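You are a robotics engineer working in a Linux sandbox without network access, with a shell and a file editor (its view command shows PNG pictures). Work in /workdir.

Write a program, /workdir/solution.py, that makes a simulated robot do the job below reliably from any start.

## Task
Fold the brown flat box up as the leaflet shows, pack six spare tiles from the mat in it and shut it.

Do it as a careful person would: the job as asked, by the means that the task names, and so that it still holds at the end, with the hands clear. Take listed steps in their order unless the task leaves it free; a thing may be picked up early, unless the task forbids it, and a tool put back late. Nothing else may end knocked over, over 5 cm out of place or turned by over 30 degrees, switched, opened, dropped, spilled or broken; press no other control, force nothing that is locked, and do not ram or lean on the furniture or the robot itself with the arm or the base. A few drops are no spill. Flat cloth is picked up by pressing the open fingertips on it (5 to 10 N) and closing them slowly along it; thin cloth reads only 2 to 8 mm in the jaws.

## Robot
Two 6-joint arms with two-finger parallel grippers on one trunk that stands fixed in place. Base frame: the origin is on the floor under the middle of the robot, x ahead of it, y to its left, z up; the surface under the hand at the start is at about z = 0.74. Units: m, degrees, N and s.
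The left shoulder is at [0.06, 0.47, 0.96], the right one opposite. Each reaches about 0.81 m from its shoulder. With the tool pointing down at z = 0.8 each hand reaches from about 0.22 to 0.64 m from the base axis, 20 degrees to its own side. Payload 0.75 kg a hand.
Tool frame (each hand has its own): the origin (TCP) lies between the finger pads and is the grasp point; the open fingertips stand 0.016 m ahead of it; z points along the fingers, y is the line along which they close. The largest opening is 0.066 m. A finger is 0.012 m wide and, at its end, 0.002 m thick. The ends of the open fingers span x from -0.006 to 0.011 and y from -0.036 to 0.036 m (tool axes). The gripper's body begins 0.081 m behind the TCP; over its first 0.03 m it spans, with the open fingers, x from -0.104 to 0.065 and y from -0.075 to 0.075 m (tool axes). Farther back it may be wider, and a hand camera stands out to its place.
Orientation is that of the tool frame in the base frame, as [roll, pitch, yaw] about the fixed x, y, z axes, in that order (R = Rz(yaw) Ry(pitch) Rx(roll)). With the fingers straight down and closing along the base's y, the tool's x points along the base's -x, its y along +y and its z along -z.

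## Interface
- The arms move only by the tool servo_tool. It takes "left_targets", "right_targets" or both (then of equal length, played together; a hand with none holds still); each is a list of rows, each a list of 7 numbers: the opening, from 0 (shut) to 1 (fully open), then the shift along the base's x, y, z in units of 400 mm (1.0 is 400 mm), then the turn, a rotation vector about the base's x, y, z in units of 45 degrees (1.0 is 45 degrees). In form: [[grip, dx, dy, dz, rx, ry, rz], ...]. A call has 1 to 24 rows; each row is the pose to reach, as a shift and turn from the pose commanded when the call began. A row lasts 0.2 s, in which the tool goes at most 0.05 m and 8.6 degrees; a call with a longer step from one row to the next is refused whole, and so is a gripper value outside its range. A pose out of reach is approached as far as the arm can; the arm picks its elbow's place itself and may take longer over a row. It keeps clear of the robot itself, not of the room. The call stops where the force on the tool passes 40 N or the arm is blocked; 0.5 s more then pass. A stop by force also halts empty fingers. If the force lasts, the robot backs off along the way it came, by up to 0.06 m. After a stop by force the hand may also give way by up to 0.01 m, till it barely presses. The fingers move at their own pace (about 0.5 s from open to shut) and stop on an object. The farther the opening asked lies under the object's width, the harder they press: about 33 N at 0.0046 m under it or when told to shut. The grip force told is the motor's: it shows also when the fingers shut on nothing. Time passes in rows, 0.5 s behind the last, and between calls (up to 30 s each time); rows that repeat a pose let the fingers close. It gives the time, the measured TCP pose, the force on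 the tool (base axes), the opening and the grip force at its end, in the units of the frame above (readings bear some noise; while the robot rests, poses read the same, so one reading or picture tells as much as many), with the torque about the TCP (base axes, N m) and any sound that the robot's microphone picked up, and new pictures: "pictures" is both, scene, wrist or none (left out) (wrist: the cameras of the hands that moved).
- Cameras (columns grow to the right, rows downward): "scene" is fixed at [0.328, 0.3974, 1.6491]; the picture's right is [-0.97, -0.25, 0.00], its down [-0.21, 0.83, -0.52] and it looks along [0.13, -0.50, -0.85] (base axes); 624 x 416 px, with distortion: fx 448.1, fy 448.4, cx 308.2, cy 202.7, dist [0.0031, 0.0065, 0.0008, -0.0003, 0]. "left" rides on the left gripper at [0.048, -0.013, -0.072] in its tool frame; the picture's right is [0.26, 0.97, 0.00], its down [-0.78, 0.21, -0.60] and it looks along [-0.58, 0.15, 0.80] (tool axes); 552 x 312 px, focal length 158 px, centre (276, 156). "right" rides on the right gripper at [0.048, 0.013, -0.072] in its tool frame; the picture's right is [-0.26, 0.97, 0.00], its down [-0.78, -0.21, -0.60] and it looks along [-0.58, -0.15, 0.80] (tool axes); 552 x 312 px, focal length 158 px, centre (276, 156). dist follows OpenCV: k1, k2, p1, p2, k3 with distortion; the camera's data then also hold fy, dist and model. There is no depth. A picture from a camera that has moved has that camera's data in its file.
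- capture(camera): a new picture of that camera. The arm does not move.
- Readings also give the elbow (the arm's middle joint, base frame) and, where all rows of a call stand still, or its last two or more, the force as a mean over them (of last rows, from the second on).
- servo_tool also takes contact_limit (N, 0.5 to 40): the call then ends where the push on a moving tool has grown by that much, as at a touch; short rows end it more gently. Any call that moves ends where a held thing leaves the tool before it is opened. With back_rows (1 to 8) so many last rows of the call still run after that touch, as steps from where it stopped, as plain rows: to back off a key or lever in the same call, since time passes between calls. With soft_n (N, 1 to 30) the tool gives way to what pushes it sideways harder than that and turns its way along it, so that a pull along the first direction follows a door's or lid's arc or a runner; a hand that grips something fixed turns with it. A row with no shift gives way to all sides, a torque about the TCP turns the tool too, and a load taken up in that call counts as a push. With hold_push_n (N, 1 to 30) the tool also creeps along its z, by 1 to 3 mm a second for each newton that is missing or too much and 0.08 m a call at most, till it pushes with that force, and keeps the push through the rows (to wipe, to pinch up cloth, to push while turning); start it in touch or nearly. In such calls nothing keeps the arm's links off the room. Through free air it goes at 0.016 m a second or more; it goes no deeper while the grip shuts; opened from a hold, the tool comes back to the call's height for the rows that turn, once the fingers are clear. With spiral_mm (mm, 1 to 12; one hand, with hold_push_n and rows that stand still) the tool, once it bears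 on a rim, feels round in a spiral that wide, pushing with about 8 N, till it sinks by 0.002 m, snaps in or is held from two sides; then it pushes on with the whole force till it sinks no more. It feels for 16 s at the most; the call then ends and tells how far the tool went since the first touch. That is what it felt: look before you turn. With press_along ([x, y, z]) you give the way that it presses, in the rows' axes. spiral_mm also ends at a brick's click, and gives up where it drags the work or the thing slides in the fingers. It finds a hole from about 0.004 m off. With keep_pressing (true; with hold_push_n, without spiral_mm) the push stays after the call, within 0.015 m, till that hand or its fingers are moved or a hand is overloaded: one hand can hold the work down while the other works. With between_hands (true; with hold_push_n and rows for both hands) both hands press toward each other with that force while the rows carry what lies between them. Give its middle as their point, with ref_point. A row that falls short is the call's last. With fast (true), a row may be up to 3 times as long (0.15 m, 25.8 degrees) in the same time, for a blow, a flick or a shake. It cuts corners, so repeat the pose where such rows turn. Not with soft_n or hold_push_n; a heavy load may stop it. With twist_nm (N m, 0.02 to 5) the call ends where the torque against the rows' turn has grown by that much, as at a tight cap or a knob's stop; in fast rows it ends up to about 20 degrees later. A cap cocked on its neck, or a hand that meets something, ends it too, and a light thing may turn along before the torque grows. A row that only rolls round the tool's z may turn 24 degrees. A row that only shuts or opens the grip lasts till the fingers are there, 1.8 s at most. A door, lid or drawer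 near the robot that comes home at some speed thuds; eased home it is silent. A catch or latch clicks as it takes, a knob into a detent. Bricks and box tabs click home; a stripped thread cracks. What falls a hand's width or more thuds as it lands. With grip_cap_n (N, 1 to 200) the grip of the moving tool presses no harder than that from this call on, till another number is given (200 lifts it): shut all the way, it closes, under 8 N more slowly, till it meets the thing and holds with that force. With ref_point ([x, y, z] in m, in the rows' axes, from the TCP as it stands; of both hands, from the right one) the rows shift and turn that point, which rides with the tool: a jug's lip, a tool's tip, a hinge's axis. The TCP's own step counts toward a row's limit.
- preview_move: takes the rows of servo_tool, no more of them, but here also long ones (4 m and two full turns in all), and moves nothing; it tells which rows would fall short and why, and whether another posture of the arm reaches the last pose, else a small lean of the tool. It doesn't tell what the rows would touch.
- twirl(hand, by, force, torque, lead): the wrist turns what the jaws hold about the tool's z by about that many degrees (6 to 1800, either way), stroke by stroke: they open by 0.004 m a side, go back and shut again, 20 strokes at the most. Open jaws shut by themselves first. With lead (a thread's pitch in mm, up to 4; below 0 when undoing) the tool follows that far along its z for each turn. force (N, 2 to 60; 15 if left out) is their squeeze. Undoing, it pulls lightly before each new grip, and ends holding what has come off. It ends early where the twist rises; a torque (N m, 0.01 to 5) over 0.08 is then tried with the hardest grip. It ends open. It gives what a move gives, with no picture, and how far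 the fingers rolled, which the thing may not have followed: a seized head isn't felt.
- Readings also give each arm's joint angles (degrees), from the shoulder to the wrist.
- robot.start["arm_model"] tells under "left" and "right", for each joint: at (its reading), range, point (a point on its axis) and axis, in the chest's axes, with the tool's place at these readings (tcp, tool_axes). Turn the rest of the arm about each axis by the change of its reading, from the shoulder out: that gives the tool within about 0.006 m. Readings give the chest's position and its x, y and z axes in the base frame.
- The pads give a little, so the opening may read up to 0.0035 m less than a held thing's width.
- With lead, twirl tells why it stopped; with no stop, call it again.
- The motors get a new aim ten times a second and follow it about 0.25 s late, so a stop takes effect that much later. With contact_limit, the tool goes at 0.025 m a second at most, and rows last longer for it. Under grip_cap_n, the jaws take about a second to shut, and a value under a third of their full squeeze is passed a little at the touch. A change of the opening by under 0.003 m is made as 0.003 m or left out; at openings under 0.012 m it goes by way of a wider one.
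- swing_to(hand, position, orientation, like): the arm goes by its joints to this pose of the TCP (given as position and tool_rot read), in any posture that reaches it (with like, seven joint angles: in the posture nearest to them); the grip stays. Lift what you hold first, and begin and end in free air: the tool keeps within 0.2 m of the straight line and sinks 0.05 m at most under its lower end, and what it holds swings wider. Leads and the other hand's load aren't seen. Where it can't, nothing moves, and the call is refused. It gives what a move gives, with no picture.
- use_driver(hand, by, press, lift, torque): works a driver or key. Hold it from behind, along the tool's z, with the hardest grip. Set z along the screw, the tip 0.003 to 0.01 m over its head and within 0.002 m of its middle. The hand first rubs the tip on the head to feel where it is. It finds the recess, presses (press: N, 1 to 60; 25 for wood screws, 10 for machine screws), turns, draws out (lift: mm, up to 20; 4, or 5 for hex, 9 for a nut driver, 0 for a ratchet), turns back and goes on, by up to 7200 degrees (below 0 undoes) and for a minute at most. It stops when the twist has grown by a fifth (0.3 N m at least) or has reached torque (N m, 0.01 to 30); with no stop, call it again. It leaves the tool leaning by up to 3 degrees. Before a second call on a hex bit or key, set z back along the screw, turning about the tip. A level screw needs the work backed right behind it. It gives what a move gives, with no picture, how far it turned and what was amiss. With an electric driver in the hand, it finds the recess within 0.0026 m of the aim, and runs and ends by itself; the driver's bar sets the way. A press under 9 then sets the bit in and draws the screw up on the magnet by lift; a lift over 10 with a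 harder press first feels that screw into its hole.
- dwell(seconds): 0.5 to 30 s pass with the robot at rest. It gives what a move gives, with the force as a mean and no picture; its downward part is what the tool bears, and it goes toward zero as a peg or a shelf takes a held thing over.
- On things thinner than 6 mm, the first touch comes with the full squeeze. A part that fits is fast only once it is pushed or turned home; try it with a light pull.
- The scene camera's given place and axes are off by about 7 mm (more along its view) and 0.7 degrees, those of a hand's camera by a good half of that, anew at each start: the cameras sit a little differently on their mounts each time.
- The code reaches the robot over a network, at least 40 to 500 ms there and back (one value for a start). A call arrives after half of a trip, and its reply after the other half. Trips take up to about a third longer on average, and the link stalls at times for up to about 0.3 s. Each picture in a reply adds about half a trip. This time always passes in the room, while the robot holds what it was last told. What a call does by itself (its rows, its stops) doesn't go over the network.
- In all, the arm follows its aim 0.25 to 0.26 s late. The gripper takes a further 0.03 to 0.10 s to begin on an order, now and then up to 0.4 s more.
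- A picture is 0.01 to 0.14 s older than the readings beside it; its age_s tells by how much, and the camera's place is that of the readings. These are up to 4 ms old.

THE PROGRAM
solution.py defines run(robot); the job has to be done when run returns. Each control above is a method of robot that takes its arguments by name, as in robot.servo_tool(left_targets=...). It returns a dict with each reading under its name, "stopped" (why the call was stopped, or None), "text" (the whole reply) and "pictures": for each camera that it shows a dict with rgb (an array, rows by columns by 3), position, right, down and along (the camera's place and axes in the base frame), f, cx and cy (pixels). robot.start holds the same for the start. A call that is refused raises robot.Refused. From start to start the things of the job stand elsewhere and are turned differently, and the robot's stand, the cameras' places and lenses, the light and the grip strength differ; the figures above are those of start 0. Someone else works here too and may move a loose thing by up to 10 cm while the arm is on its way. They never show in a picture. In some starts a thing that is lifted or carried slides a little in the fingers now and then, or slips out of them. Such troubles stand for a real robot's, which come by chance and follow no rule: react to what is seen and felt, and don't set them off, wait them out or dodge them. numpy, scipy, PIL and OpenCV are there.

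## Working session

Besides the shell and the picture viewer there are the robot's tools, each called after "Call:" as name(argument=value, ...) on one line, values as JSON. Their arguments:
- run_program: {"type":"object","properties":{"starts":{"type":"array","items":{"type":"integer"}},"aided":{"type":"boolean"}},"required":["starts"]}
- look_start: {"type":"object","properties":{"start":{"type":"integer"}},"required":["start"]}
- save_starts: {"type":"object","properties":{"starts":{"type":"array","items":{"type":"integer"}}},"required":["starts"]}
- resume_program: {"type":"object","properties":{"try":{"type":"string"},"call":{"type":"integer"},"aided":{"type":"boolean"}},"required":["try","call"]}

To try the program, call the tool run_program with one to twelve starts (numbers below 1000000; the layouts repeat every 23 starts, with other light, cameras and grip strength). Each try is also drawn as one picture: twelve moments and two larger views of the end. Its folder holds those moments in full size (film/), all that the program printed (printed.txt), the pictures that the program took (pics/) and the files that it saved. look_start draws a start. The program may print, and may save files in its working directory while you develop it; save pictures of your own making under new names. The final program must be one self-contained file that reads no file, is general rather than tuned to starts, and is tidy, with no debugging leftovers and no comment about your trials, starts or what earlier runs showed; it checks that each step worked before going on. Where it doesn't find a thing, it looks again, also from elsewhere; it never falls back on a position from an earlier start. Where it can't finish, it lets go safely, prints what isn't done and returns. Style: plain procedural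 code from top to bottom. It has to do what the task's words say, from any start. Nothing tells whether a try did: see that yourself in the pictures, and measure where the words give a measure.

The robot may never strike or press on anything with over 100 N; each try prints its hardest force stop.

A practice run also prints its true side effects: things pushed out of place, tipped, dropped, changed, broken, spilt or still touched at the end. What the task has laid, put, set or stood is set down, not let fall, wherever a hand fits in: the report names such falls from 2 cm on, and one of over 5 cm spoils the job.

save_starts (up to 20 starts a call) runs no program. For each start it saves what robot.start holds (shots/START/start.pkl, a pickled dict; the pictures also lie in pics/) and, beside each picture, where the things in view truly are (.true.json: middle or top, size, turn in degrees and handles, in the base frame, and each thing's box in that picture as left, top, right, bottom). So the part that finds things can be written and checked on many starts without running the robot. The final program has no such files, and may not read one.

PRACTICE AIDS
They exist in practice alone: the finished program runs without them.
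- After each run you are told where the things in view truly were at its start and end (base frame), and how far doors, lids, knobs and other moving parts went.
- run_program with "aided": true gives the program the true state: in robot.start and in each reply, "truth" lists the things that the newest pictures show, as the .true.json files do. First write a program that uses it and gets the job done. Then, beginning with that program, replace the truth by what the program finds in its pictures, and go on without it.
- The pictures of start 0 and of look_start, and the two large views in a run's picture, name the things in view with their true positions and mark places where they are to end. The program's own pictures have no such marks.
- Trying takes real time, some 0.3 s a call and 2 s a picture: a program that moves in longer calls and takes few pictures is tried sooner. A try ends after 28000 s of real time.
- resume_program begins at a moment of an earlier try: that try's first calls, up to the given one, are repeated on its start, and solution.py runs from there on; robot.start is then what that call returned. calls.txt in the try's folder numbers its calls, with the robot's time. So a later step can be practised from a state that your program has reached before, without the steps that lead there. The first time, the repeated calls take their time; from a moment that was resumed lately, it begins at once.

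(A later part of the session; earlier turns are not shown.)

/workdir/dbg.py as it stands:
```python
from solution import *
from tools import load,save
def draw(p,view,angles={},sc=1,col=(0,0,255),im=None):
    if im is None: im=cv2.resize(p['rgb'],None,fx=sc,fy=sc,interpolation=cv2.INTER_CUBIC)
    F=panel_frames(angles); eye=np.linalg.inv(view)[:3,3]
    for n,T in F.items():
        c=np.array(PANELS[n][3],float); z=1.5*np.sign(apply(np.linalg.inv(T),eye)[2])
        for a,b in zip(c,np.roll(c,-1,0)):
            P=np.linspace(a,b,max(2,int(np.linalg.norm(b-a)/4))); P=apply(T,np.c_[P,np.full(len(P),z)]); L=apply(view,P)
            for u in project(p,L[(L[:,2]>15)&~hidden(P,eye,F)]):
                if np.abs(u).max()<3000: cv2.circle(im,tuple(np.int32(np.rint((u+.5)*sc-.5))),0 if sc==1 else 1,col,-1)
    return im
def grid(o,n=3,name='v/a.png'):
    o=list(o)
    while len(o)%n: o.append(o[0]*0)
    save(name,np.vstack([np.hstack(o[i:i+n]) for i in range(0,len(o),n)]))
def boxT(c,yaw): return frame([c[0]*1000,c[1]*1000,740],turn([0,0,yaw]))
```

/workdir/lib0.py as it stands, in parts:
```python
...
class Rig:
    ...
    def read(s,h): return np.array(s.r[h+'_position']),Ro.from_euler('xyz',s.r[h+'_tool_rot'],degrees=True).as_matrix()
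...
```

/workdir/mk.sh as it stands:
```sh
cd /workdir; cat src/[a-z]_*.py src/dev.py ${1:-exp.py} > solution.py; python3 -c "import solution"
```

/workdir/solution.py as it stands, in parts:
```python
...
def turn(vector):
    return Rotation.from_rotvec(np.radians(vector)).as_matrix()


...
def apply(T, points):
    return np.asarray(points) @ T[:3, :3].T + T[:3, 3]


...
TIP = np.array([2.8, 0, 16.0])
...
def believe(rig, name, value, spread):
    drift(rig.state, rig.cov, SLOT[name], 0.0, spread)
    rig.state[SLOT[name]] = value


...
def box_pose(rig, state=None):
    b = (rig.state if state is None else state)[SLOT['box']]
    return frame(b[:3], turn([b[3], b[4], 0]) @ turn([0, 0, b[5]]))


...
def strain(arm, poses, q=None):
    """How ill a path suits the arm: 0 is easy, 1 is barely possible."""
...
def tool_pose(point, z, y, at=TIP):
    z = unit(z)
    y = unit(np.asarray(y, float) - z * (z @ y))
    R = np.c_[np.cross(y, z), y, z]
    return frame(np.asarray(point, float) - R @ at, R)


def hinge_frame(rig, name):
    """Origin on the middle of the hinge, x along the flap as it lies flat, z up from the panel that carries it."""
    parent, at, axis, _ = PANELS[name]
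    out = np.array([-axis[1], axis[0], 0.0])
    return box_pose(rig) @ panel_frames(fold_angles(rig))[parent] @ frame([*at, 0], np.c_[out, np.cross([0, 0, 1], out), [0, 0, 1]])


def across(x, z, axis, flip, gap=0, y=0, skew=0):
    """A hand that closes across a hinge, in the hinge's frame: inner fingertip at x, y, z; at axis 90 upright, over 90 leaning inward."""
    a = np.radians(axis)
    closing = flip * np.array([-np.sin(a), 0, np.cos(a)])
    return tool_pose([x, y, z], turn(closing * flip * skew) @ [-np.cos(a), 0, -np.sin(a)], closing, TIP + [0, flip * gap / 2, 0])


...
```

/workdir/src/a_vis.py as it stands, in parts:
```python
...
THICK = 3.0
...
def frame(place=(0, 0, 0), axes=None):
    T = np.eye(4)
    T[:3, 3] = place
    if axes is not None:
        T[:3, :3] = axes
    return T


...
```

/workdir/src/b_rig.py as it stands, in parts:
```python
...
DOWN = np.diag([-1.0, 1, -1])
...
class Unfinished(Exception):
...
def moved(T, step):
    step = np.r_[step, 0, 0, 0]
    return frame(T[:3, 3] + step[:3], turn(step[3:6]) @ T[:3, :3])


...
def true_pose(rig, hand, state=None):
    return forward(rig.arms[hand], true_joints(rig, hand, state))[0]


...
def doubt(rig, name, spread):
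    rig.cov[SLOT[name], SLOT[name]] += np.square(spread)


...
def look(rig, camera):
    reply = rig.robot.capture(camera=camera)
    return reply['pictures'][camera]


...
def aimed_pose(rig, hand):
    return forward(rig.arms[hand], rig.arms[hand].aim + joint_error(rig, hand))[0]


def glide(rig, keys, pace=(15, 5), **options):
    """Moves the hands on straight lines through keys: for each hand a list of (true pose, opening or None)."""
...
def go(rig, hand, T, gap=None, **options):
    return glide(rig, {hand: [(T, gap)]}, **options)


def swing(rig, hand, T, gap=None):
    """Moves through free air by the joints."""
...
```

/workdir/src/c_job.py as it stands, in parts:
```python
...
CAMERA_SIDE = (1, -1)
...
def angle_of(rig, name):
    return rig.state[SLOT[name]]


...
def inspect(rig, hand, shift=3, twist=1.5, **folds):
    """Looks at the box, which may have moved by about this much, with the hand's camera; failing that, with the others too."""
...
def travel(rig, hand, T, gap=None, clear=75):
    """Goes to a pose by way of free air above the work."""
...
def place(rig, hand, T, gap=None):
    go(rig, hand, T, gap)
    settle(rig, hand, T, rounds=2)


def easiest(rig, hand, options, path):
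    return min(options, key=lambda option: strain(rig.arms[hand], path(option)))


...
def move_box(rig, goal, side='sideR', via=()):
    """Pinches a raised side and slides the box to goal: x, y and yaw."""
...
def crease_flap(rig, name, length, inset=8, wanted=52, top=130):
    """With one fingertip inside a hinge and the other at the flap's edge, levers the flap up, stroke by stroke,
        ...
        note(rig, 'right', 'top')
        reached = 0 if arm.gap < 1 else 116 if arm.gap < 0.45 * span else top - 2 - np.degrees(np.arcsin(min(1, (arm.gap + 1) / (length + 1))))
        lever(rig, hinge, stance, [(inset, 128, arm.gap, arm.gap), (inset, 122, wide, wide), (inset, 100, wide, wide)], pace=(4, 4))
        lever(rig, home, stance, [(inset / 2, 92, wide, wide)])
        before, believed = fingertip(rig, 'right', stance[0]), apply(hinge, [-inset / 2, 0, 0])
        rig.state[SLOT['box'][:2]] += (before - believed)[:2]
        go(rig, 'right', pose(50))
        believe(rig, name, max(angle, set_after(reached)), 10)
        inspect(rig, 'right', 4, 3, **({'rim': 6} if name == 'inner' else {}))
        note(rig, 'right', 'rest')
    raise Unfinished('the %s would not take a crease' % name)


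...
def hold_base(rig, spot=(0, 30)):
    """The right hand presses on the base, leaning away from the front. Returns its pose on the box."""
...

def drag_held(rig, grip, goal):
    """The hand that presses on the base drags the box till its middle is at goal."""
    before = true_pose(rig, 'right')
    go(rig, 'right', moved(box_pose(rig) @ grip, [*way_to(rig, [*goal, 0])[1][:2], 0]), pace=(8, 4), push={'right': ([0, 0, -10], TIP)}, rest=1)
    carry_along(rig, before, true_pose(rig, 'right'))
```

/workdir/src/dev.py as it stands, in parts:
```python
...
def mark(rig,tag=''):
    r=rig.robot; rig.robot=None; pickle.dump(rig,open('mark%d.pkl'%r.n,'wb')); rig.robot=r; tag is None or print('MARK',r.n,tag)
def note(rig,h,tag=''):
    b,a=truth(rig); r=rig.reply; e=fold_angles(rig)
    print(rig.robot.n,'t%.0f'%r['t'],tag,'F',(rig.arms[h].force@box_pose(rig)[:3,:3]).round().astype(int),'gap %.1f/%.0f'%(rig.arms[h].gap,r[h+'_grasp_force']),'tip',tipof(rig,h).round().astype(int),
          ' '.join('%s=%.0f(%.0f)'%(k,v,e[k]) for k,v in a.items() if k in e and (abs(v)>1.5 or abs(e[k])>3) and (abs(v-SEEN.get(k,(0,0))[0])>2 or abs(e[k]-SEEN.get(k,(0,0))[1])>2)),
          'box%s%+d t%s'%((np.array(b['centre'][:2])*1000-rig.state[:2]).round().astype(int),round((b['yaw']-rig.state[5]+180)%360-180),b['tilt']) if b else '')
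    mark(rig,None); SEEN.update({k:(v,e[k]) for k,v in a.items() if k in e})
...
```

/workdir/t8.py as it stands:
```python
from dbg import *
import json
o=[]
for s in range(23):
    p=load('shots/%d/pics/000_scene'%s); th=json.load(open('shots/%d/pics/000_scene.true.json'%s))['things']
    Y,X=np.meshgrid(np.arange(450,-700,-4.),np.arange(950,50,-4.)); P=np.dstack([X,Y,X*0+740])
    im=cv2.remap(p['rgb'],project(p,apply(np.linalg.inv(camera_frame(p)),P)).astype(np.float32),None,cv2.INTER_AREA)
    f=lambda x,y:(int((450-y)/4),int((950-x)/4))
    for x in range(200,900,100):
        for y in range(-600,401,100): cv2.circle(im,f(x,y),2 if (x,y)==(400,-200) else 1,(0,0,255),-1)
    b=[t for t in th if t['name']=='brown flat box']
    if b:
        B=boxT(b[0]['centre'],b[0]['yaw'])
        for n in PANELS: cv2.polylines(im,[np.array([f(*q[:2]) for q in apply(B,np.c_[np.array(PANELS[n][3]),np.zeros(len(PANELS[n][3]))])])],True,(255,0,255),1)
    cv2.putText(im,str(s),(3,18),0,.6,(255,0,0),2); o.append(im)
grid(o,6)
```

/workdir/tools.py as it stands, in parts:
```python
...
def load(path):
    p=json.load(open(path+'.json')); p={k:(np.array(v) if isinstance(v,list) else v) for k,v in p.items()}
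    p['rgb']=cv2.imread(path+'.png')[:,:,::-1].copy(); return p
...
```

```bash
cd /workdir
cat > scan2.py <<'E'
import pickle,glob,sys,itertools
from solution import *
rig=pickle.load(open('runs/032_start14/mark245.pkl','rb'))
believe(rig,'folds',0,.01)
def at(c): believe(rig,'box',[c[0],c[1],740,0,0,c[2]],1)
scoop=[(94,8,55,0),(58,25,50,0),(15,52,50,0),(-8,50,50,0)]
for c in [(415,-210,207),(400,-200,200),(415,-210,195),(415,-200,215)]:
    at(c); H=hinge_frame(rig,'front')
    r=sorted((round(strain(rig.arms['left'],[H@across(x,z,a+da,f,g,y=y,skew=s) for x,z,a,g in scoop]),2),f,s,y,da) for f in (1,-1) for s in (-30,-20,0,20,30) for y in (-30,0,30) for da in (0,-10))
    print(c,r[:5])
def corner(X,u,z,lean,roll,gap,f):
    l=np.radians(lean); zz=np.array([np.sin(l),0,-np.cos(l)]); out=turn(-zz*roll)@np.array([-np.cos(l),0,-np.sin(l)])
    return tool_pose([-X,-74-u,z],zz,f*out,TIP-[0,f*gap/2,0])
keys=[(71,45,62,26,0,66),(71,-22,60,26,0,66),(44,-22,60,26,0,66),(44,-30,44,26,0,66),(60,-30,44,26,0,66),(60,-30,44,26,90,66),(60,-8,13,26,90,10)]
print(apply(corner(*keys[-2],1),[TIP+[0,33,0],TIP-[0,33,0]]))
for yaw in (250,260,270,280):
    for cy in (-150,-170):
        row=[]
        for cx in (335,350,365):
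            at((cx,cy,yaw)); B=box_pose(rig)
            row.append('%5.2f %2d'%min((strain(rig.arms['left'],[B@corner(*k,f) for k in keys]),f) for f in (1,-1))+' R%.2f'%min(strain(rig.arms['right'],[B@tool_pose([101.5,0,3],[0,0,-1],[f,0,0])]) for f in (1,-1)))
        print(yaw,cy,' | '.join(row))
E
time python3 scan2.py; python3 t8.py; ls -la v | head
```

```text
(415, -210, 207) [(np.float64(0.48), -1, 0, 0, 0), (np.float64(0.48), -1, 0, 30, 0), (np.float64(0.48), 1, 0, 0, 0), (np.float64(0.49), -1, 0, -30, 0), (np.float64(0.49), 1, 0, -30, 0)]
(400, -200, 200) [(np.float64(0.36), -1, 0, 30, 0), (np.float64(0.38), -1, 0, 0, 0), (np.float64(0.38), 1, 0, 0, 0), (np.float64(0.41), -1, 20, 0, 0), (np.float64(0.41), -1, 20, 30, 0)]
(415, -210, 195) [(np.float64(0.45), -1, 20, 30, 0), (np.float64(0.46), 1, 0, 30, 0), (np.float64(0.47), -1, 0, 30, 0), (np.float64(0.49), -1, 20, 0, 0), (np.float64(0.49), -1, 30, 0, -10)]
(415, -200, 215) [(np.float64(0.39), -1, 0, -30, 0), (np.float64(0.4), 1, 0, -30, 0), (np.float64(0.42), -1, 0, 0, 0), (np.float64(0.45), -1, -20, -30, -10), (np.float64(0.45), 1, -20, -30, 0)]
[[ -60. -110.   44.]
 [ -60.  -44.   44.]]
250 -150  0.31  1 R0.13 |  0.34  1 R0.13 |  0.38  1 R0.13
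250 -170  0.38  1 R0.12 |  0.43 -1 R0.13 |  0.47 -1 R0.13
260 -150  0.27  1 R0.13 |  0.29  1 R0.13 |  0.31  1 R0.14
260 -170  0.32  1 R0.13 |  0.34  1 R0.13 |  0.38  1 R0.13
270 -150  0.40 -1 R0.13 |  0.28  1 R0.14 |  0.29  1 R0.14
270 -170  0.40 -1 R0.13 |  0.33  1 R0.13 |  0.35  1 R0.14
280 -150  1.70  1 R0.14 |  0.99  1 R0.14 |  0.38 -1 R0.15
280 -170  1.70  1 R0.14 |  0.99  1 R0.14 |  0.38 -1 R0.15
total 13352
drwxr-xr-x 2 agent agent    4096 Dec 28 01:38 .
drwxr-xr-x 9 agent agent    4096 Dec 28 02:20 ..
-rw-r--r-- 1 agent agent 2250138 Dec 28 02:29 a.png
-rw-r--r-- 1 agent agent 2031632 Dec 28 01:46 b.png
-rw-r--r-- 1 agent agent 2398977 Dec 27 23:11 sc0.png
-rw-r--r-- 1 agent agent 2495656 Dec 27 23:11 sc1.png
-rw-r--r-- 1 agent agent 2339548 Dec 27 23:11 sc2.png
-rw-r--r-- 1 agent agent 2130981 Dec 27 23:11 sc3.png
real	0m2.740s
user	0m2.706s
sys	0m0.081s
```

View /workdir/v/a.png

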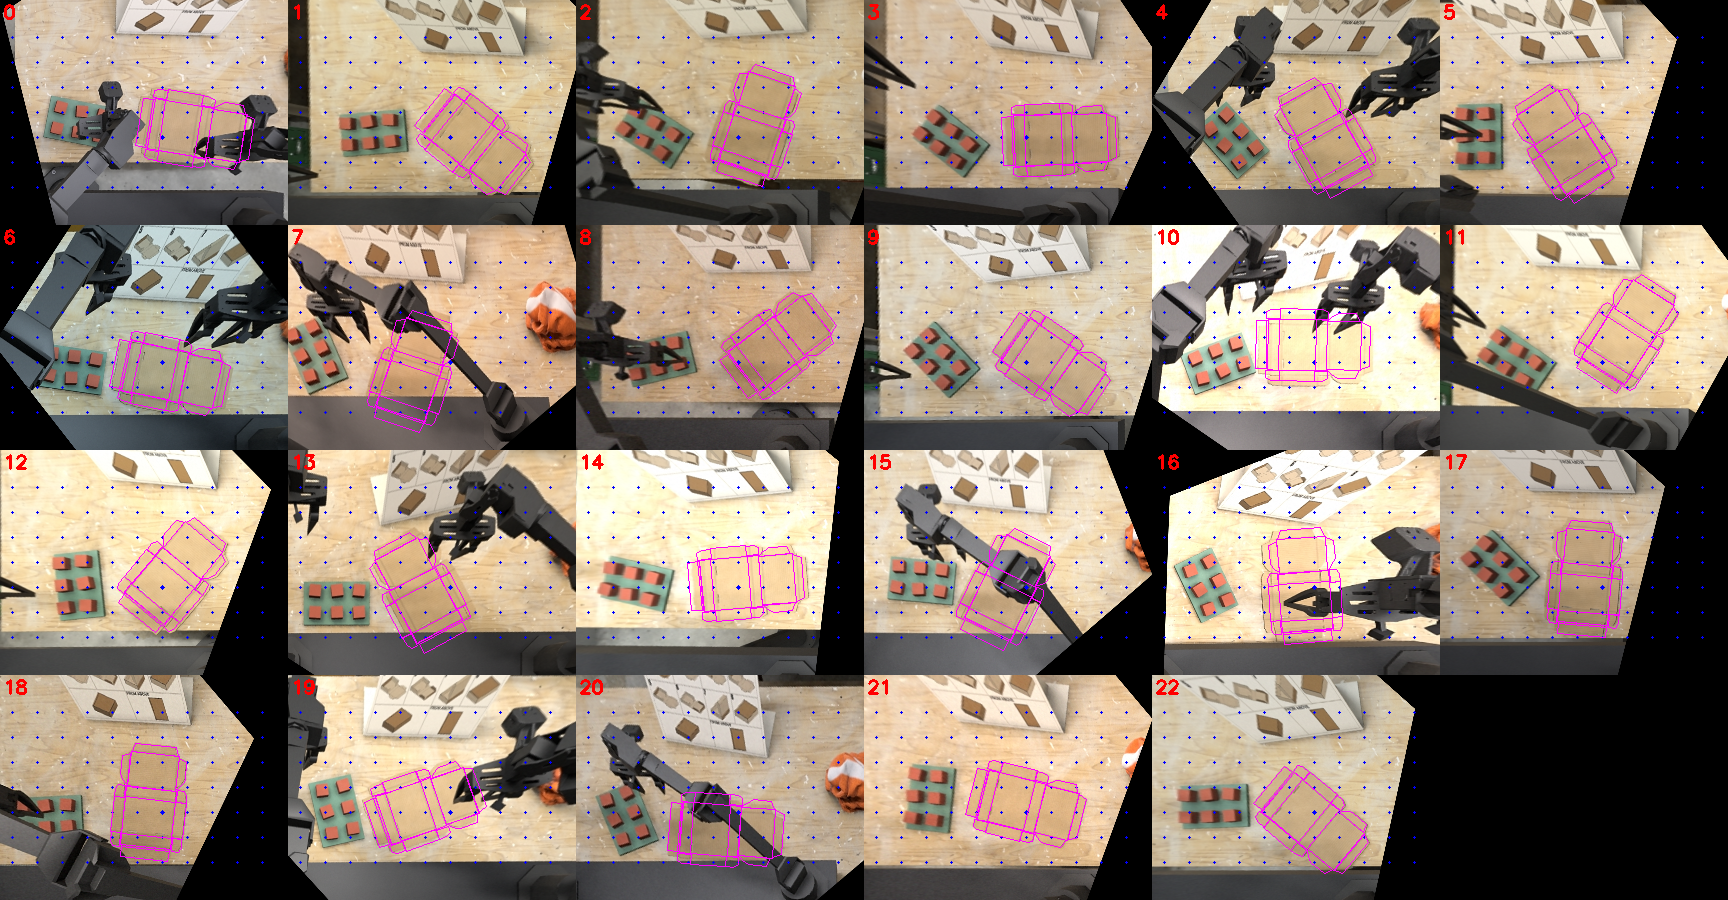

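```bash
cd /workdir; cat t8.py
```

```text
from dbg import *
import json
o=[]
for s in range(23):
    p=load('shots/%d/pics/000_scene'%s); th=json.load(open('shots/%d/pics/000_scene.true.json'%s))['things']
    Y,X=np.meshgrid(np.arange(450,-700,-4.),np.arange(950,50,-4.)); P=np.dstack([X,Y,X*0+740])
    im=cv2.remap(p['rgb'],project(p,apply(np.linalg.inv(camera_frame(p)),P)).astype(np.float32),None,cv2.INTER_AREA)
    f=lambda x,y:(int((450-y)/4),int((950-x)/4))
    for x in range(200,900,100):
        for y in range(-600,401,100): cv2.circle(im,f(x,y),2 if (x,y)==(400,-200) else 1,(0,0,255),-1)
    b=[t for t in th if t['name']=='brown flat box']
    if b:
        B=boxT(b[0]['centre'],b[0]['yaw'])
        for n in PANELS: cv2.polylines(im,[np.array([f(*q[:2]) for q in apply(B,np.c_[np.array(PANELS[n][3]),np.zeros(len(PANELS[n][3]))])])],True,(255,0,255),1)
    cv2.putText(im,str(s),(3,18),0,.6,(255,0,0),2); o.append(im)
grid(o,6)
```

```bash
cd /workdir; python3 - <<'E'
s=open('src/c_job.py').read()
s=s[:s.index('def drag_held')]+'''def let_go(rig, hand, gap=None, rise=70):
    if gap is not None:
        go(rig, hand, aimed_pose(rig, hand), gap, rest=3)
    go(rig, hand, moved(aimed_pose(rig, hand), [0, 0, rise]))


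def crease_front(rig):
    """While the right hand holds the base, the left pushes the raised inner wall on an arc that lifts the front wall."""
    arc = [(96, 8), (74, 14), (58, 26), (41, 39), (16, 52), (-8, 50)]
    pose = lambda x, z, stance, gap=0: hinge_frame(rig, 'front') @ across(x, z, 52, stance[0], gap, skew=stance[1])
    stance = easiest(rig, 'left', [(flip, skew) for skew in (0, 20, -20) for flip in (-1, 1)], lambda s: [pose(*key, s) for key in arc])
    hold_base(rig)
    for _ in range(3):
        travel(rig, 'left', pose(75, 85, stance, 50), 50)
        inspect(rig, 'left')
        if angle_of(rig, 'front') > 33:
            let_go(rig, 'right')
            return
        place(rig, 'left', pose(100, 30, stance), 0)
        place(rig, 'left', pose(*arc[0], stance))
        glide(rig, {'left': [(pose(*key, stance), 0) for key in arc[1:]]}, pace=(6, 4), rest=1)
        note(rig, 'left', 'up')
        glide(rig, {'left': [(pose(*key, stance), 0) for key in ((25, 48), (55, 50), (75, 70))]})
        believe(rig, 'front', 42, 10)
        for name, spread in dict(inner=6, rim=4, fearL=8, fearR=8, sideL=5, sideR=5).items():
            doubt(rig, name, spread)
    raise Unfinished('the front wall would not rise')


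def hold_side(rig):
    """The right hand takes the right side by its whole height, holds it upright and presses the base down."""
    grip = easiest(rig, 'right', [tool_pose([101.5, 0, THICK], [0, 0, -1], [flip, 0, 0]) for flip in CAMERA_SIDE], lambda G: [box_pose(rig) @ G])
    travel(rig, 'right', moved(box_pose(rig) @ grip, [0, 0, 67]), 62)
    inspect(rig, 'right')
    place(rig, 'right', moved(box_pose(rig) @ grip, [0, 0, 8]))
    glide(rig, {'right': [(moved(box_pose(rig) @ grip, [0, 0, 6]), gap) for gap in (45, 30, 15, 0)]}, rest=2, grip_cap_n=30)
    go(rig, 'right', box_pose(rig) @ grip, push={'right': ([0, 0, -10], TIP)}, rest=1)
    believe(rig, 'sideR', 90, 2)


def at_corner(x, out, z, lean, roll, gap, flip):
    """The left hand at the left front corner, leaning to the left, in the box's frame. One fingertip is x left of the middle, out before
    the front hinge and z high; the other lies to its left at roll 0 and before it at roll 90."""
    along = turn([0, -lean, 0]) @ [0, 0, -1]
    return tool_pose([-x, -74 - out, z], along, flip * turn(-along * roll) @ turn([0, -lean, 0]) @ [-1, 0, 0], TIP - [0, flip * gap / 2, 0])
'''
open('src/c_job.py','w').write(s)
E
cat > exp.py <<'E'
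RESUME=('032',222)
def experiment(rig):
    crease_front(rig); note(rig,'left','front'); swing(rig,'left',frame([300,250,950],DOWN))
    move_box(rig,(350,-155,260)); hold_side(rig); note(rig,'right','held')
    h='left'; f=1
    def U(*k): return box_pose(rig)@at_corner(*k,f)
    travel(rig,h,U(60,30,115,26,0,66),66); inspect(rig,h,4,2,fearR=10); note(rig,h,'hover')
    place(rig,h,U(73,52,100,26,0,66)); place(rig,h,U(73,52,62,26,0,66)); note(rig,h,'start')
    for k in [(73,10,63,26,0,66),(73,-22,60,26,0,66),(44,-22,60,26,0,66),(44,-30,44,26,0,66),(60,-30,44,26,0,66),(60,-30,44,26,90,66),(60,-32,33,26,90,42),(60,-27,22,26,90,32),(60,-18,14,26,90,22),(60,-8,13,26,90,10),(60,-3,13,26,90,0)]:
        go(rig,h,U(*k),k[-1],pace=(6,6),grip_cap_n=40); p=look(rig,'left'); note(rig,h,str(k))
E
sh mk.sh
```

```text
(no output)
```

Call:
resume_program(try="032_start14", call=222, aided=true)

```text
start 14: the program ran to its end; ended at 610 s after 91 calls; force stops 1, the hardest at 41 N; side effects: tile box right side is still touched; tile box left front ear is still touched; picture: runs/035_start14/film.png
truly, at the start (base frame, m): brown flat box middle [0.416, -0.17, 0.741], turned -175.0 degrees; spare tile middle [0.389, 0.31, 0.757], turned 162.0 degrees; brown flat box inside top [0.416, -0.172, 0.743], turned -175.0 degrees; spare tile middle [0.434, 0.126, 0.757], turned 165.0 degrees; spare tile middle [0.352, 0.144, 0.757], turned 163.0 degrees; spare tile middle [0.452, 0.209, 0.757], turned 170.0 degrees; spare tile middle [0.37, 0.227, 0.757], turned 175.0 degrees; spare tile middle [0.471, 0.292, 0.757], turned 172.0 degrees; mat middle [0.411, 0.218, 0.744], turned 168.0 degrees; brown flat box right front ear middle [0.285, -0.084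, 0.741], turned to -0.0 degrees (shut 90.0, open 0.0); brown flat box right side middle [0.293, -0.181, 0.741], turned to 0.0 degrees (shut 90.0, open 0.0); brown flat box wall top middle [0.405, -0.05, 0.741], turned to -0.0 degrees (shut 90.0, open 0.0); brown flat box front wall middle [0.407, -0.075, 0.741], turned to -0.0 degrees (shut 90.0, open 0.0); brown flat box inner wall middle [0.403, -0.026, 0.741], turned to 0.0 degrees (shut 90.0, open 0.0); brown flat box right back ear middle [0.302, -0.276, 0.741], turned to 0.0 degrees (shut 90.0, open 0.0); brown flat box back wall middle [0.424, -0.265, 0.741], turned to -0.0 degrees (shut 90.0, open 0.0)
truly, at the end (base frame, m): brown flat box middle [0.361, -0.157, 0.742], turned -101.0 degrees; spare tile middle [0.389, 0.31, 0.757], turned 162.0 degrees; brown flat box inside top [0.362, -0.157, 0.743], turned -101.0 degrees; spare tile middle [0.434, 0.126, 0.757], turned 165.0 degrees; spare tile middle [0.352, 0.144, 0.757], turned 163.0 degrees; spare tile middle [0.452, 0.209, 0.757], turned 170.0 degrees; spare tile middle [0.37, 0.227, 0.757], turned 175.0 degrees; spare tile middle [0.471, 0.292, 0.757], turned 172.0 degrees; brown flat box right side middle [0.341, -0.257, 0.763], turned to 89.5 degrees (shut 90.0, open 0.0); brown flat box left front ear middle [0.307, -0.06, 0.772], turned to 87.9 degrees (shut 90.0, open 0.0); brown flat box right front ear middle [0.275, -0.216, 0.763], turned to 85.6 degrees (shut 90.0, open 0.0); brown flat box front wall middle [0.272, -0.14, 0.756], turned to 40.5 degrees (shut 90.0, open 0.0); brown flat box left side middle [0.382, -0.049, 0.762], turned to 67.7 degrees (shut 90.0, open 0.0); brown flat box inner wall middle [0.252, -0.136, 0.795],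 turned to 52.6 degrees (shut 90.0, open 0.0); brown flat box wall top middle [0.253, -0.136, 0.772], turned to 0.2 degrees (shut 90.0, open 0.0); brown flat box right back ear middle [0.427, -0.252, 0.763], turned to 59.1 degrees (shut 90.0, open 0.0)
truly, parts that move: brown flat box right front ear turns from 90 (shut) to 0 (open) degrees: -0 at the start, -0 to 109.4 on the way, 85.6 at the end; brown flat box right side turns from 90 (shut) to 0 (open) degrees: 0 at the start, 0 to 89.8 on the way, 89.5 at the end; brown flat box wall top turns from 90 (shut) to 0 (open) degrees: -0 at the start, -0 to 11.1 on the way, 0.2 at the end; brown flat box front wall turns from 90 (shut) to 0 (open) degrees: -0 at the start, -0.1 to 94.7 on the way, 40.5 at the end; brown flat box inner wall turns from 90 (shut) to 0 (open) degrees: 0 at the start, 0 to 98.3 on the way, 52.6 at the end; brown flat box right back ear turns from 90 (shut) to 0 (open) degrees: 0 at the start, 0 to 59.2 on the way, 59.1 at the end; brown flat box back wall turns from 90 (shut) to 0 (open) degrees: -0 at the start, -0 to -0 on the way, 0 at the end; brown flat box left front ear turns from 90 (shut) to 0 (open) degrees: 60.6 at the start, 60.6 to 106.9 on the way, 87.9 at the end
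241 t500 up F [  0 -11   4] gap 0.0/16 tip [  0 -67  55] inner=98(41) rim=11(-2) front=52(0) fearL=101(60) fearR=104(61) bearR=59(60) bearL=58(57) sideR=56(63) box[2 3]+0 t0
   FIX 247 sideR 56 63
252 t518 up F [  1 -10   4] gap 0.0/19 tip [  0 -65  57] rim=3(-0) inner=54(52) front=95(25) fearL=107(59) fearR=109(61) box[2 4]+0 t0
260 t529 front F [ 0 -2 -2] gap 49.7/0 tip [   5 -168   72] inner=54(58) front=48(47) sideR=58(56) sideL=64(66) box[0 3]+0 t0
273 t554 moved F [ 0  0 -3] gap 62.1/0 tip [103  -2  69] sideR=63(66) fearR=62(60) front=43(47) box[1 5]+0 t0
284 t573 held F [ 5 -3 32] gap 2.1/24 tip [99  3 10] sideR=89(90) fearR=85(59) inner=54(55) box[4 5]+0 t0
288 t578 hover F [-1  0 -1] gap 65.5/0 tip [ -89 -103  100] fearR=85(82) fearL=62(60) inner=54(48) front=43(44) box[2 3]+0 t0
291 t583 start F [-4 -3  0] gap 65.5/0 tip [-102 -127   47]  box[2 3]+0 t0
293 t585 (73, 10, 63, 26, 0, 66) F [-4 -5  2] gap 65.8/0 tip [-102  -85   49] fearL=77(60) fearR=88(82) sideL=61(66) inner=59(48) front=67(44) box[3 3]+0 t0
295 t588 (73, -22, 60, 26, 0, 66) F [-6 -8  3] gap 65.5/0 tip [-100  -56   47] fearL=102(60) sideL=64(66) fearR=90(82) inner=61(48) front=91(44) box[3 3]+0 t0
297 t590 (44, -22, 60, 26, 0, 66) F [-8 -5  2] gap 65.8/0 tip [-76 -49  48] fearL=89(60) sideL=85(66) inner=73(48) front=85(44) box[3 3]+0 t0
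299 t592 (44, -30, 44, 26, 0, 66) F [-9 -7  5] gap 66.0/1 tip [-74 -41  36] sideL=89(66) inner=85(48) rim=7(2) front=91(44) box[3 3]+0 t0
301 t594 (60, -30, 44, 26, 0, 66) F [6 4 1] gap 66.0/2 tip [-84 -43  38] sideL=76(66) front=85(44) box[3 3]+0 t0
  call 302 stopped in row 16 (right hand): the force on the tool passed its limit at 41 N (the readings are from after the stop); the commanded pose is now the measured one
303 t599 (60, -30, 44, 26, 90, 66) F [1 2 2] gap 65.5/0 tip [-80 -70  28] fearL=68(60) sideL=68(66) fearR=87(82) front=47(44) inner=54(48) box[-2 -7]+4 t0
305 t602 (60, -32, 33, 26, 90, 42) F [-5 -4  1] gap 41.6/0 tip [-58 -61  49] fearL=76(60) front=40(44) box[ 4 -7]+1 t0
307 t604 (60, -27, 22, 26, 90, 32) F [-4 -4  1] gap 32.0/0 tip [-56 -61  41] fearL=81(60) box[ 4 -7]+1 t0
309 t605 (60, -18, 14, 26, 90, 22) F [1 1 0] gap 21.6/0 tip [-57 -65  33]  box[ 5 -7]+1 t0
311 t608 (60, -8, 13, 26, 90, 10) F [ 5  4 -3] gap 9.4/0 tip [-55 -69  32] fearL=84(60) box[ 5 -7]+1 t0
313 t609 (60, -3, 13, 26, 90, 0) F [ 5  5 -1] gap 2.1/24 tip [-55 -69  32] fearL=88(60) box[ 5 -7]+1 t0
MARK 313 end
```

```bash
cd /workdir; python3 - <<'E'
s=open('src/c_job.py').read()
s=s.replace("""    glide(rig, {'right': [(moved(box_pose(rig) @ grip, [0, 0, 6]), gap) for gap in (45, 30, 15, 0)]}, rest=2, grip_cap_n=30)
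    go(rig, 'right', box_pose(rig) @ grip, push={'right': ([0, 0, -10], TIP)}, rest=1)
""","""    glide(rig, {'right': [(moved(box_pose(rig) @ grip, [0, 0, 6]), gap) for gap in (45, 30, 15, 0)]}, rest=2, grip_cap_n=35)
    go(rig, 'right', true_pose(rig, 'right'), push={'right': ([0, 0, -10], TIP)}, rest=1)
""")
open('src/c_job.py','w').write(s)
E
cat > exp.py <<'E'
RESUME=('035',273)
def experiment(rig):
    hold_side(rig); note(rig,'right','held')
    h='left'; f=1
    def U(*k): return box_pose(rig)@at_corner(*k,f)
    travel(rig,h,U(60,30,115,26,0,66),66); inspect(rig,h,4,2,fearR=10); note(rig,h,'hover')
    place(rig,h,U(73,52,100,26,0,66)); place(rig,h,U(73,52,62,26,0,66)); note(rig,h,'start')
    for k in [(73,-20,60,26,0,66),(43,-22,58,26,0,66),(43,-30,42,26,0,66),(59,-29,30,26,0,48),(72,-20,20,26,0,34),(72,-19,20,26,20,50),(72,-19,20,26,90,50),(72,-16,17,26,90,22),(72,-8,15,26,90,10),(72,-3,15,26,90,0)]:
        go(rig,h,U(*k),k[-1],pace=(6,6),grip_cap_n=40); p=look(rig,'left'); note(rig,h,str(k)+str(rig.arms['right'].force.round()))
E
sh mk.sh
```

```text
(no output)
```

Call:
resume_program(try="035_start14", call=273, aided=true)

```text
start 14: the program ran to its end; ended at 611 s after 38 calls; force stops 0; side effects: tile box front is still touched; tile box inner is still touched; tile box right side is still touched; tile box left side is still touched; picture: runs/036_start14/film.png
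truly, at the start (base frame, m): brown flat box middle [0.416, -0.17, 0.741], turned -175.0 degrees; spare tile middle [0.389, 0.31, 0.757], turned 162.0 degrees; brown flat box inside top [0.416, -0.172, 0.743], turned -175.0 degrees; spare tile middle [0.434, 0.126, 0.757], turned 165.0 degrees; spare tile middle [0.352, 0.144, 0.757], turned 163.0 degrees; spare tile middle [0.452, 0.209, 0.757], turned 170.0 degrees; spare tile middle [0.37, 0.227, 0.757], turned 175.0 degrees; spare tile middle [0.471, 0.292, 0.757], turned 172.0 degrees; mat middle [0.411, 0.218, 0.744], turned 168.0 degrees; brown flat box right front ear middle [0.285, -0.084, 0.741], turned to -0.0 degrees (shut 90.0, open 0.0); brown flat box right side middle [0.293, -0.181, 0.741], turned to 0.0 degrees (shut 90.0, open 0.0); brown flat box wall top middle [0.405, -0.05, 0.741], turned to -0.0 degrees (shut 90.0, open 0.0); brown flat box front wall middle [0.407, -0.075, 0.741], turned to -0.0 degrees (shut 90.0, open 0.0); brown flat box inner wall middle [0.403, -0.026, 0.741], turned to 0.0 degrees (shut 90.0, open 0.0); brown flat box right back ear middle [0.302, -0.276, 0.741], turned to 0.0 degrees (shut 90.0, open 0.0); brown flat box back wall middle [0.424, -0.265, 0.741], turned to -0.0 degrees (shut 90.0, open 0.0)
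truly, at the end (base frame, m): brown flat box middle [0.353, -0.15, 0.741], turned -101.0 degrees; spare tile middle [0.389, 0.31, 0.757], turned 162.0 degrees; brown flat box inside top [0.355, -0.15, 0.743], turned -101.0 degrees; spare tile middle [0.434, 0.126, 0.757], turned 165.0 degrees; spare tile middle [0.352, 0.144, 0.757], turned 163.0 degrees; spare tile middle [0.452, 0.209, 0.757], turned 170.0 degrees; spare tile middle [0.37, 0.227, 0.757], turned 175.0 degrees; spare tile middle [0.471, 0.292, 0.757], turned 172.0 degrees; brown flat box right side middle [0.334, -0.249, 0.763], turned to 89.8 degrees (shut 90.0, open 0.0); brown flat box left side middle [0.372, -0.05, 0.763], turned to 89.6 degrees (shut 90.0, open 0.0); brown flat box inner wall middle [0.293, -0.138, 0.777], turned to 135.3 degrees (shut 90.0, open 0.0); brown flat box wall top middle [0.278, -0.135, 0.788], turned to 0.8 degrees (shut 90.0, open 0.0); brown flat box front wall middle [0.28, -0.136, 0.763], turned to 87.2 degrees (shut 90.0, open 0.0); brown flat box right back ear middle [0.42, -0.244, 0.763], turned to 59.1 degrees (shut 90.0, open 0.0); brown flat box back wall middle [0.447, -0.168, 0.742], turned to 0.0 degrees (shut 90.0, open 0.0); brown flat box left back ear middle [0.451, -0.086, 0.763], turned to 57.6 degrees (shut 90.0, open 0.0)
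truly, parts that move: brown flat box right front ear turns from 90 (shut) to 0 (open) degrees: -0 at the start, -0 to 109.4 on the way, 89.4 at the end; brown flat box right side turns from 90 (shut) to 0 (open) degrees: 0 at the start, 0 to 89.8 on the way, 89.8 at the end; brown flat box wall top turns from 90 (shut) to 0 (open) degrees: -0 at the start, -0 to 11.1 on the way, 0.8 at the end; brown flat box front wall turns from 90 (shut) to 0 (open) degrees: -0 at the start, -0.1 to 94.7 on the way, 87.2 at the end; brown flat box inner wall turns from 90 (shut) to 0 (open) degrees: 0 at the start, 0 to 135.3 on the way, 135.3 at the end; brown flat box right back ear turns from 90 (shut) to 0 (open) degrees: 0 at the start, 0 to 59.2 on the way, 59.1 at the end; brown flat box back wall turns from 90 (shut) to 0 (open) degrees: -0 at the start, -0 to -0 on the way, 0 at the end; brown flat box left front ear turns from 90 (shut) to 0 (open) degrees: 60.6 at the start, 60.6 to 106.9 on the way, 89.4 at the end
283 t577 held F [-1 -1 10] gap 2.1/24 tip [101   1   5] sideR=89(90) fearR=85(59) bearR=59(60) front=42(48) inner=54(56) box[1 2]-1 t0
   FIX 287 fearR 85 76
287 t582 hover F [ 2  1 -2] gap 65.5/0 tip [ -90 -101   98] sideR=89(93) fearR=85(85) fearL=61(55) front=42(44) sideL=64(66) box[1 2]-1 t0
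291 t587 start F [2 2 0] gap 65.5/0 tip [-102 -126   49]  box[1 2]+0 t0
293 t591 (73, -20, 60, 26, 0, 66)[-1.  1. 12.] F [-3 -7  2] gap 65.8/0 tip [-100  -56   49] fearL=100(55) fearR=90(85) inner=61(57) front=90(44) box[2 2]-1 t0
295 t594 (43, -22, 58, 26, 0, 66)[-0.  0. 13.] F [-6 -5  3] gap 65.8/1 tip [-75 -49  47] fearL=89(55) sideL=86(66) inner=74(57) rim=5(2) front=86(44) box[2 2]-1 t0
297 t596 (43, -30, 42, 26, 0, 66)[ 0. -0. 10.] F [-9 -7  7] gap 66.0/1 tip [-73 -42  35] sideL=89(66) inner=86(57) rim=8(2) front=91(44) box[2 2]-1 t0
299 t597 (59, -29, 30, 26, 0, 48)[-1. -2. 17.] F [5 7 2] gap 49.2/2 tip [-78 -38  31] sideL=92(66) inner=102(57) rim=10(2) front=87(44) box[3 0]-1 t0
301 t600 (72, -20, 20, 26, 0, 34)[ 1.  0. 13.] F [5 9 3] gap 34.7/3 tip [-85 -42  28] inner=116(57) front=78(44) box[2 1]+0 t0
303 t602 (72, -19, 20, 26, 20, 50)[-1.  0. 12.] F [5 9 2] gap 50.6/3 tip [-89 -54  24] sideL=90(66) box[1 1]+0 t0
305 t606 (72, -19, 20, 26, 90, 50)[ 0. -0. 14.] F [-1  1  0] gap 50.4/2 tip [-70 -70  31]  box[1 1]+0 t0
307 t608 (72, -16, 17, 26, 90, 22)[ 1.  0. 11.] F [-8 -6 11] gap 34.3/24 tip [-70 -66  30] inner=130(57) front=84(44) box[-1  2]+1 t0
309 t609 (72, -8, 15, 26, 90, 10)[-1. -1. 20.] F [0 3 8] gap 32.0/23 tip [-70 -65  26] inner=133(57) front=86(44) box[-1  2]+1 t0
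311 t611 (72, -3, 15, 26, 90, 0)[ 0.  1. 14.] F [1 5 6] gap 30.6/22 tip [-70 -66  25]  box[-1  2]+1 t0
MARK 311 end
```

```bash
cd /workdir; grep -n "def experiment" -A8 runs/031_start14/solution.py | head -20; cut -c1-150 runs/031_start14/printed.txt | head -40
```

```text
974:def experiment(rig):
975-    crease_flap(rig,'inner',41,5); mark(rig,'inner')
976-    crease_rim(rig); mark(rig,'rim')
188 t392 shut F [-8 -5 15] gap 43.7/9 tip [   1 -143    1] fearL=61(60) fearR=61(61) sideL=69(72) sideR=63(64) box[0 2]+0 t0
190 t398 top F [ 1  0 16] gap 42.3/6 tip [   1 -136   18] inner=33(0) rim=12(0) box[0 2]+0 t0
194 t405 rest F [ 0  0 -3] gap 53.6/0 tip [  -1 -144   48] inner=11(11) bearL=58(57) box[2 2]+0 t0
201 t419 shut F [-5 -2 18] gap 44.2/9 tip [   1 -141    3]  box[1 2]+0 t0
203 t425 top F [ 1  0 16] gap 42.3/7 tip [   1 -135   18] inner=43(11) rim=11(0) box[1 1]+0 t0
207 t432 rest F [ 0  1 -2] gap 53.8/0 tip [   1 -142   49] inner=18(19) box[2 2]+0 t0
216 t448 shut F [-5 -4 17] gap 43.0/9 tip [   2 -141    3]  box[1 2]+0 t0
218 t454 top F [ 3  1 18] gap 40.7/7 tip [   2 -135   17] inner=52(19) rim=9(0) box[1 2]+0 t0
222 t460 rest F [ 1  0 -2] gap 54.3/0 tip [   2 -143   48] inner=23(24) bearR=59(60) box[3 3]+0 t0
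227 t472 shut F [-8 -4 16] gap 40.7/9 tip [   0 -140    3]  box[2 2]+0 t0
229 t477 top F [ 0 -1 16] gap 38.0/5 tip [  -1 -134   16] inner=59(24) rim=8(0) box[2 2]+0 t0
233 t484 rest F [ 0  1 -3] gap 54.5/0 tip [   0 -143   48] inner=27(28) box[1 1]+0 t0
238 t496 shut F [-7 -4 16] gap 39.3/10 tip [   1 -139    3]  box[0 1]+0 t0
240 t501 top F [ 1  1 16] gap 36.1/6 tip [   0 -132   16] inner=64(28) rim=7(0) box[0 1]+0 t0
244 t509 rest F [ 0  0 -1] gap 53.6/0 tip [  -1 -147   49] inner=32(33) box[1 1]+0 t0
252 t524 shut F [-3 -2 16] gap 37.0/9 tip [   2 -138    3]  box[1 1]+0 t0
254 t530 top F [ 4  1 18] gap 33.4/5 tip [   1 -132   15] inner=72(33) rim=5(0) box[1 2]+0 t0
258 t536 rest F [-2  0 -3] gap 54.5/0 tip [   1 -143   50] inner=36(37) box[2 3]+0 t0
264 t549 shut F [-1  7 20] gap 15.6/8 tip [   1 -127    2] inner=65(37) rim=8(0) box[1 3]+0 t0
265 t553 top F [ 0  0 15] gap 6.2/8 tip [   1 -122    6] inner=83(37) rim=40(0) fearL=64(60) fearR=64(61) box[1 4]+0 t0
   FIX 269 inner 44 61
269 t560 rest F [ 0  1 -2] gap 54.3/0 tip [   2 -143   49] inner=44(44) rim=16(0) fearL=61(60) fearR=61(61) box[1 2]+0 t0
275 t571 shut F [-2  4 19] gap 7.4/7 tip [   0 -127    3] inner=64(45) rim=19(0) box[-2  6]+0 t0
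276 t575 top F [ 0 -3 15] gap 6.0/9 tip [   0 -125    6] inner=83(45) rim=41(0) fearL=65(60) fearR=65(61) box[-2  6]+0 t0
   FIX 280 inner 46 65
280 t584 rest F [ 1  0 -2] gap 53.6/0 tip [   0 -142   49] inner=46(46) rim=18(0) fearL=61(60) fearR=61(61) box[0 2]+0 t0
287 t598 shut F [-2  5 23] gap 5.7/10 tip [   0 -127    4] inner=70(51) box[-2  7]+0 t0
288 t602 top F [-1 -2 15] gap 5.3/9 tip [   0 -125    6] inner=84(51) rim=41(0) fearL=65(60) fearR=65(61) box[-2  7]+0 t0
   FIX 292 inner 47 68
292 t610 rest F [ 0  0 -3] gap 54.5/0 tip [   0 -141   48] inner=47(47) rim=19(0) fearL=61(60) fearR=61(61) box[1 2]+0 t0
UNFINISHED the inner would not take a crease
```

```bash
cd /workdir
cat > exp.py <<'E'
RESUME=('030',175)
def experiment(rig):
    crease_flap(rig,'rim',48,8,35,138); mark(rig,'rim')
    crease_front(rig); note(rig,'left','front'); swing(rig,'left',frame([300,250,950],DOWN))
    move_box(rig,(350,-155,260)); hold_side(rig); note(rig,'right','held')
    h='left'; f=1
    def U(*k): return box_pose(rig)@at_corner(*k,f)
    travel(rig,h,U(60,30,115,26,0,66),66); inspect(rig,h,4,2,fearR=10); note(rig,h,'hover')
    place(rig,h,U(88,48,100,26,-48,66)); place(rig,h,U(88,48,54,26,-48,66)); note(rig,h,'start')
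    for k in [(62,42,54,26,-48,66),(50,5,58,26,-20,66),(43,-24,54,26,0,66),(43,-32,40,26,0,66),(59,-29,28,26,0,48),(70,-20,20,26,0,36),(70,-19,20,26,20,50),(70,-19,20,26,90,50),(60,-16,17,26,90,22),(60,-8,15,26,90,10),(60,-3,15,26,90,0)]:
        go(rig,h,U(*k),k[-1],pace=(6,6),grip_cap_n=40); p=look(rig,'left'); note(rig,h,str(k))
E
sed -i "s/({'rim': 6} if name == 'inner' else {})/({'inner': 5} if name == 'rim' else {})/" src/c_job.py
sh mk.sh
```

```text
(no output)
```

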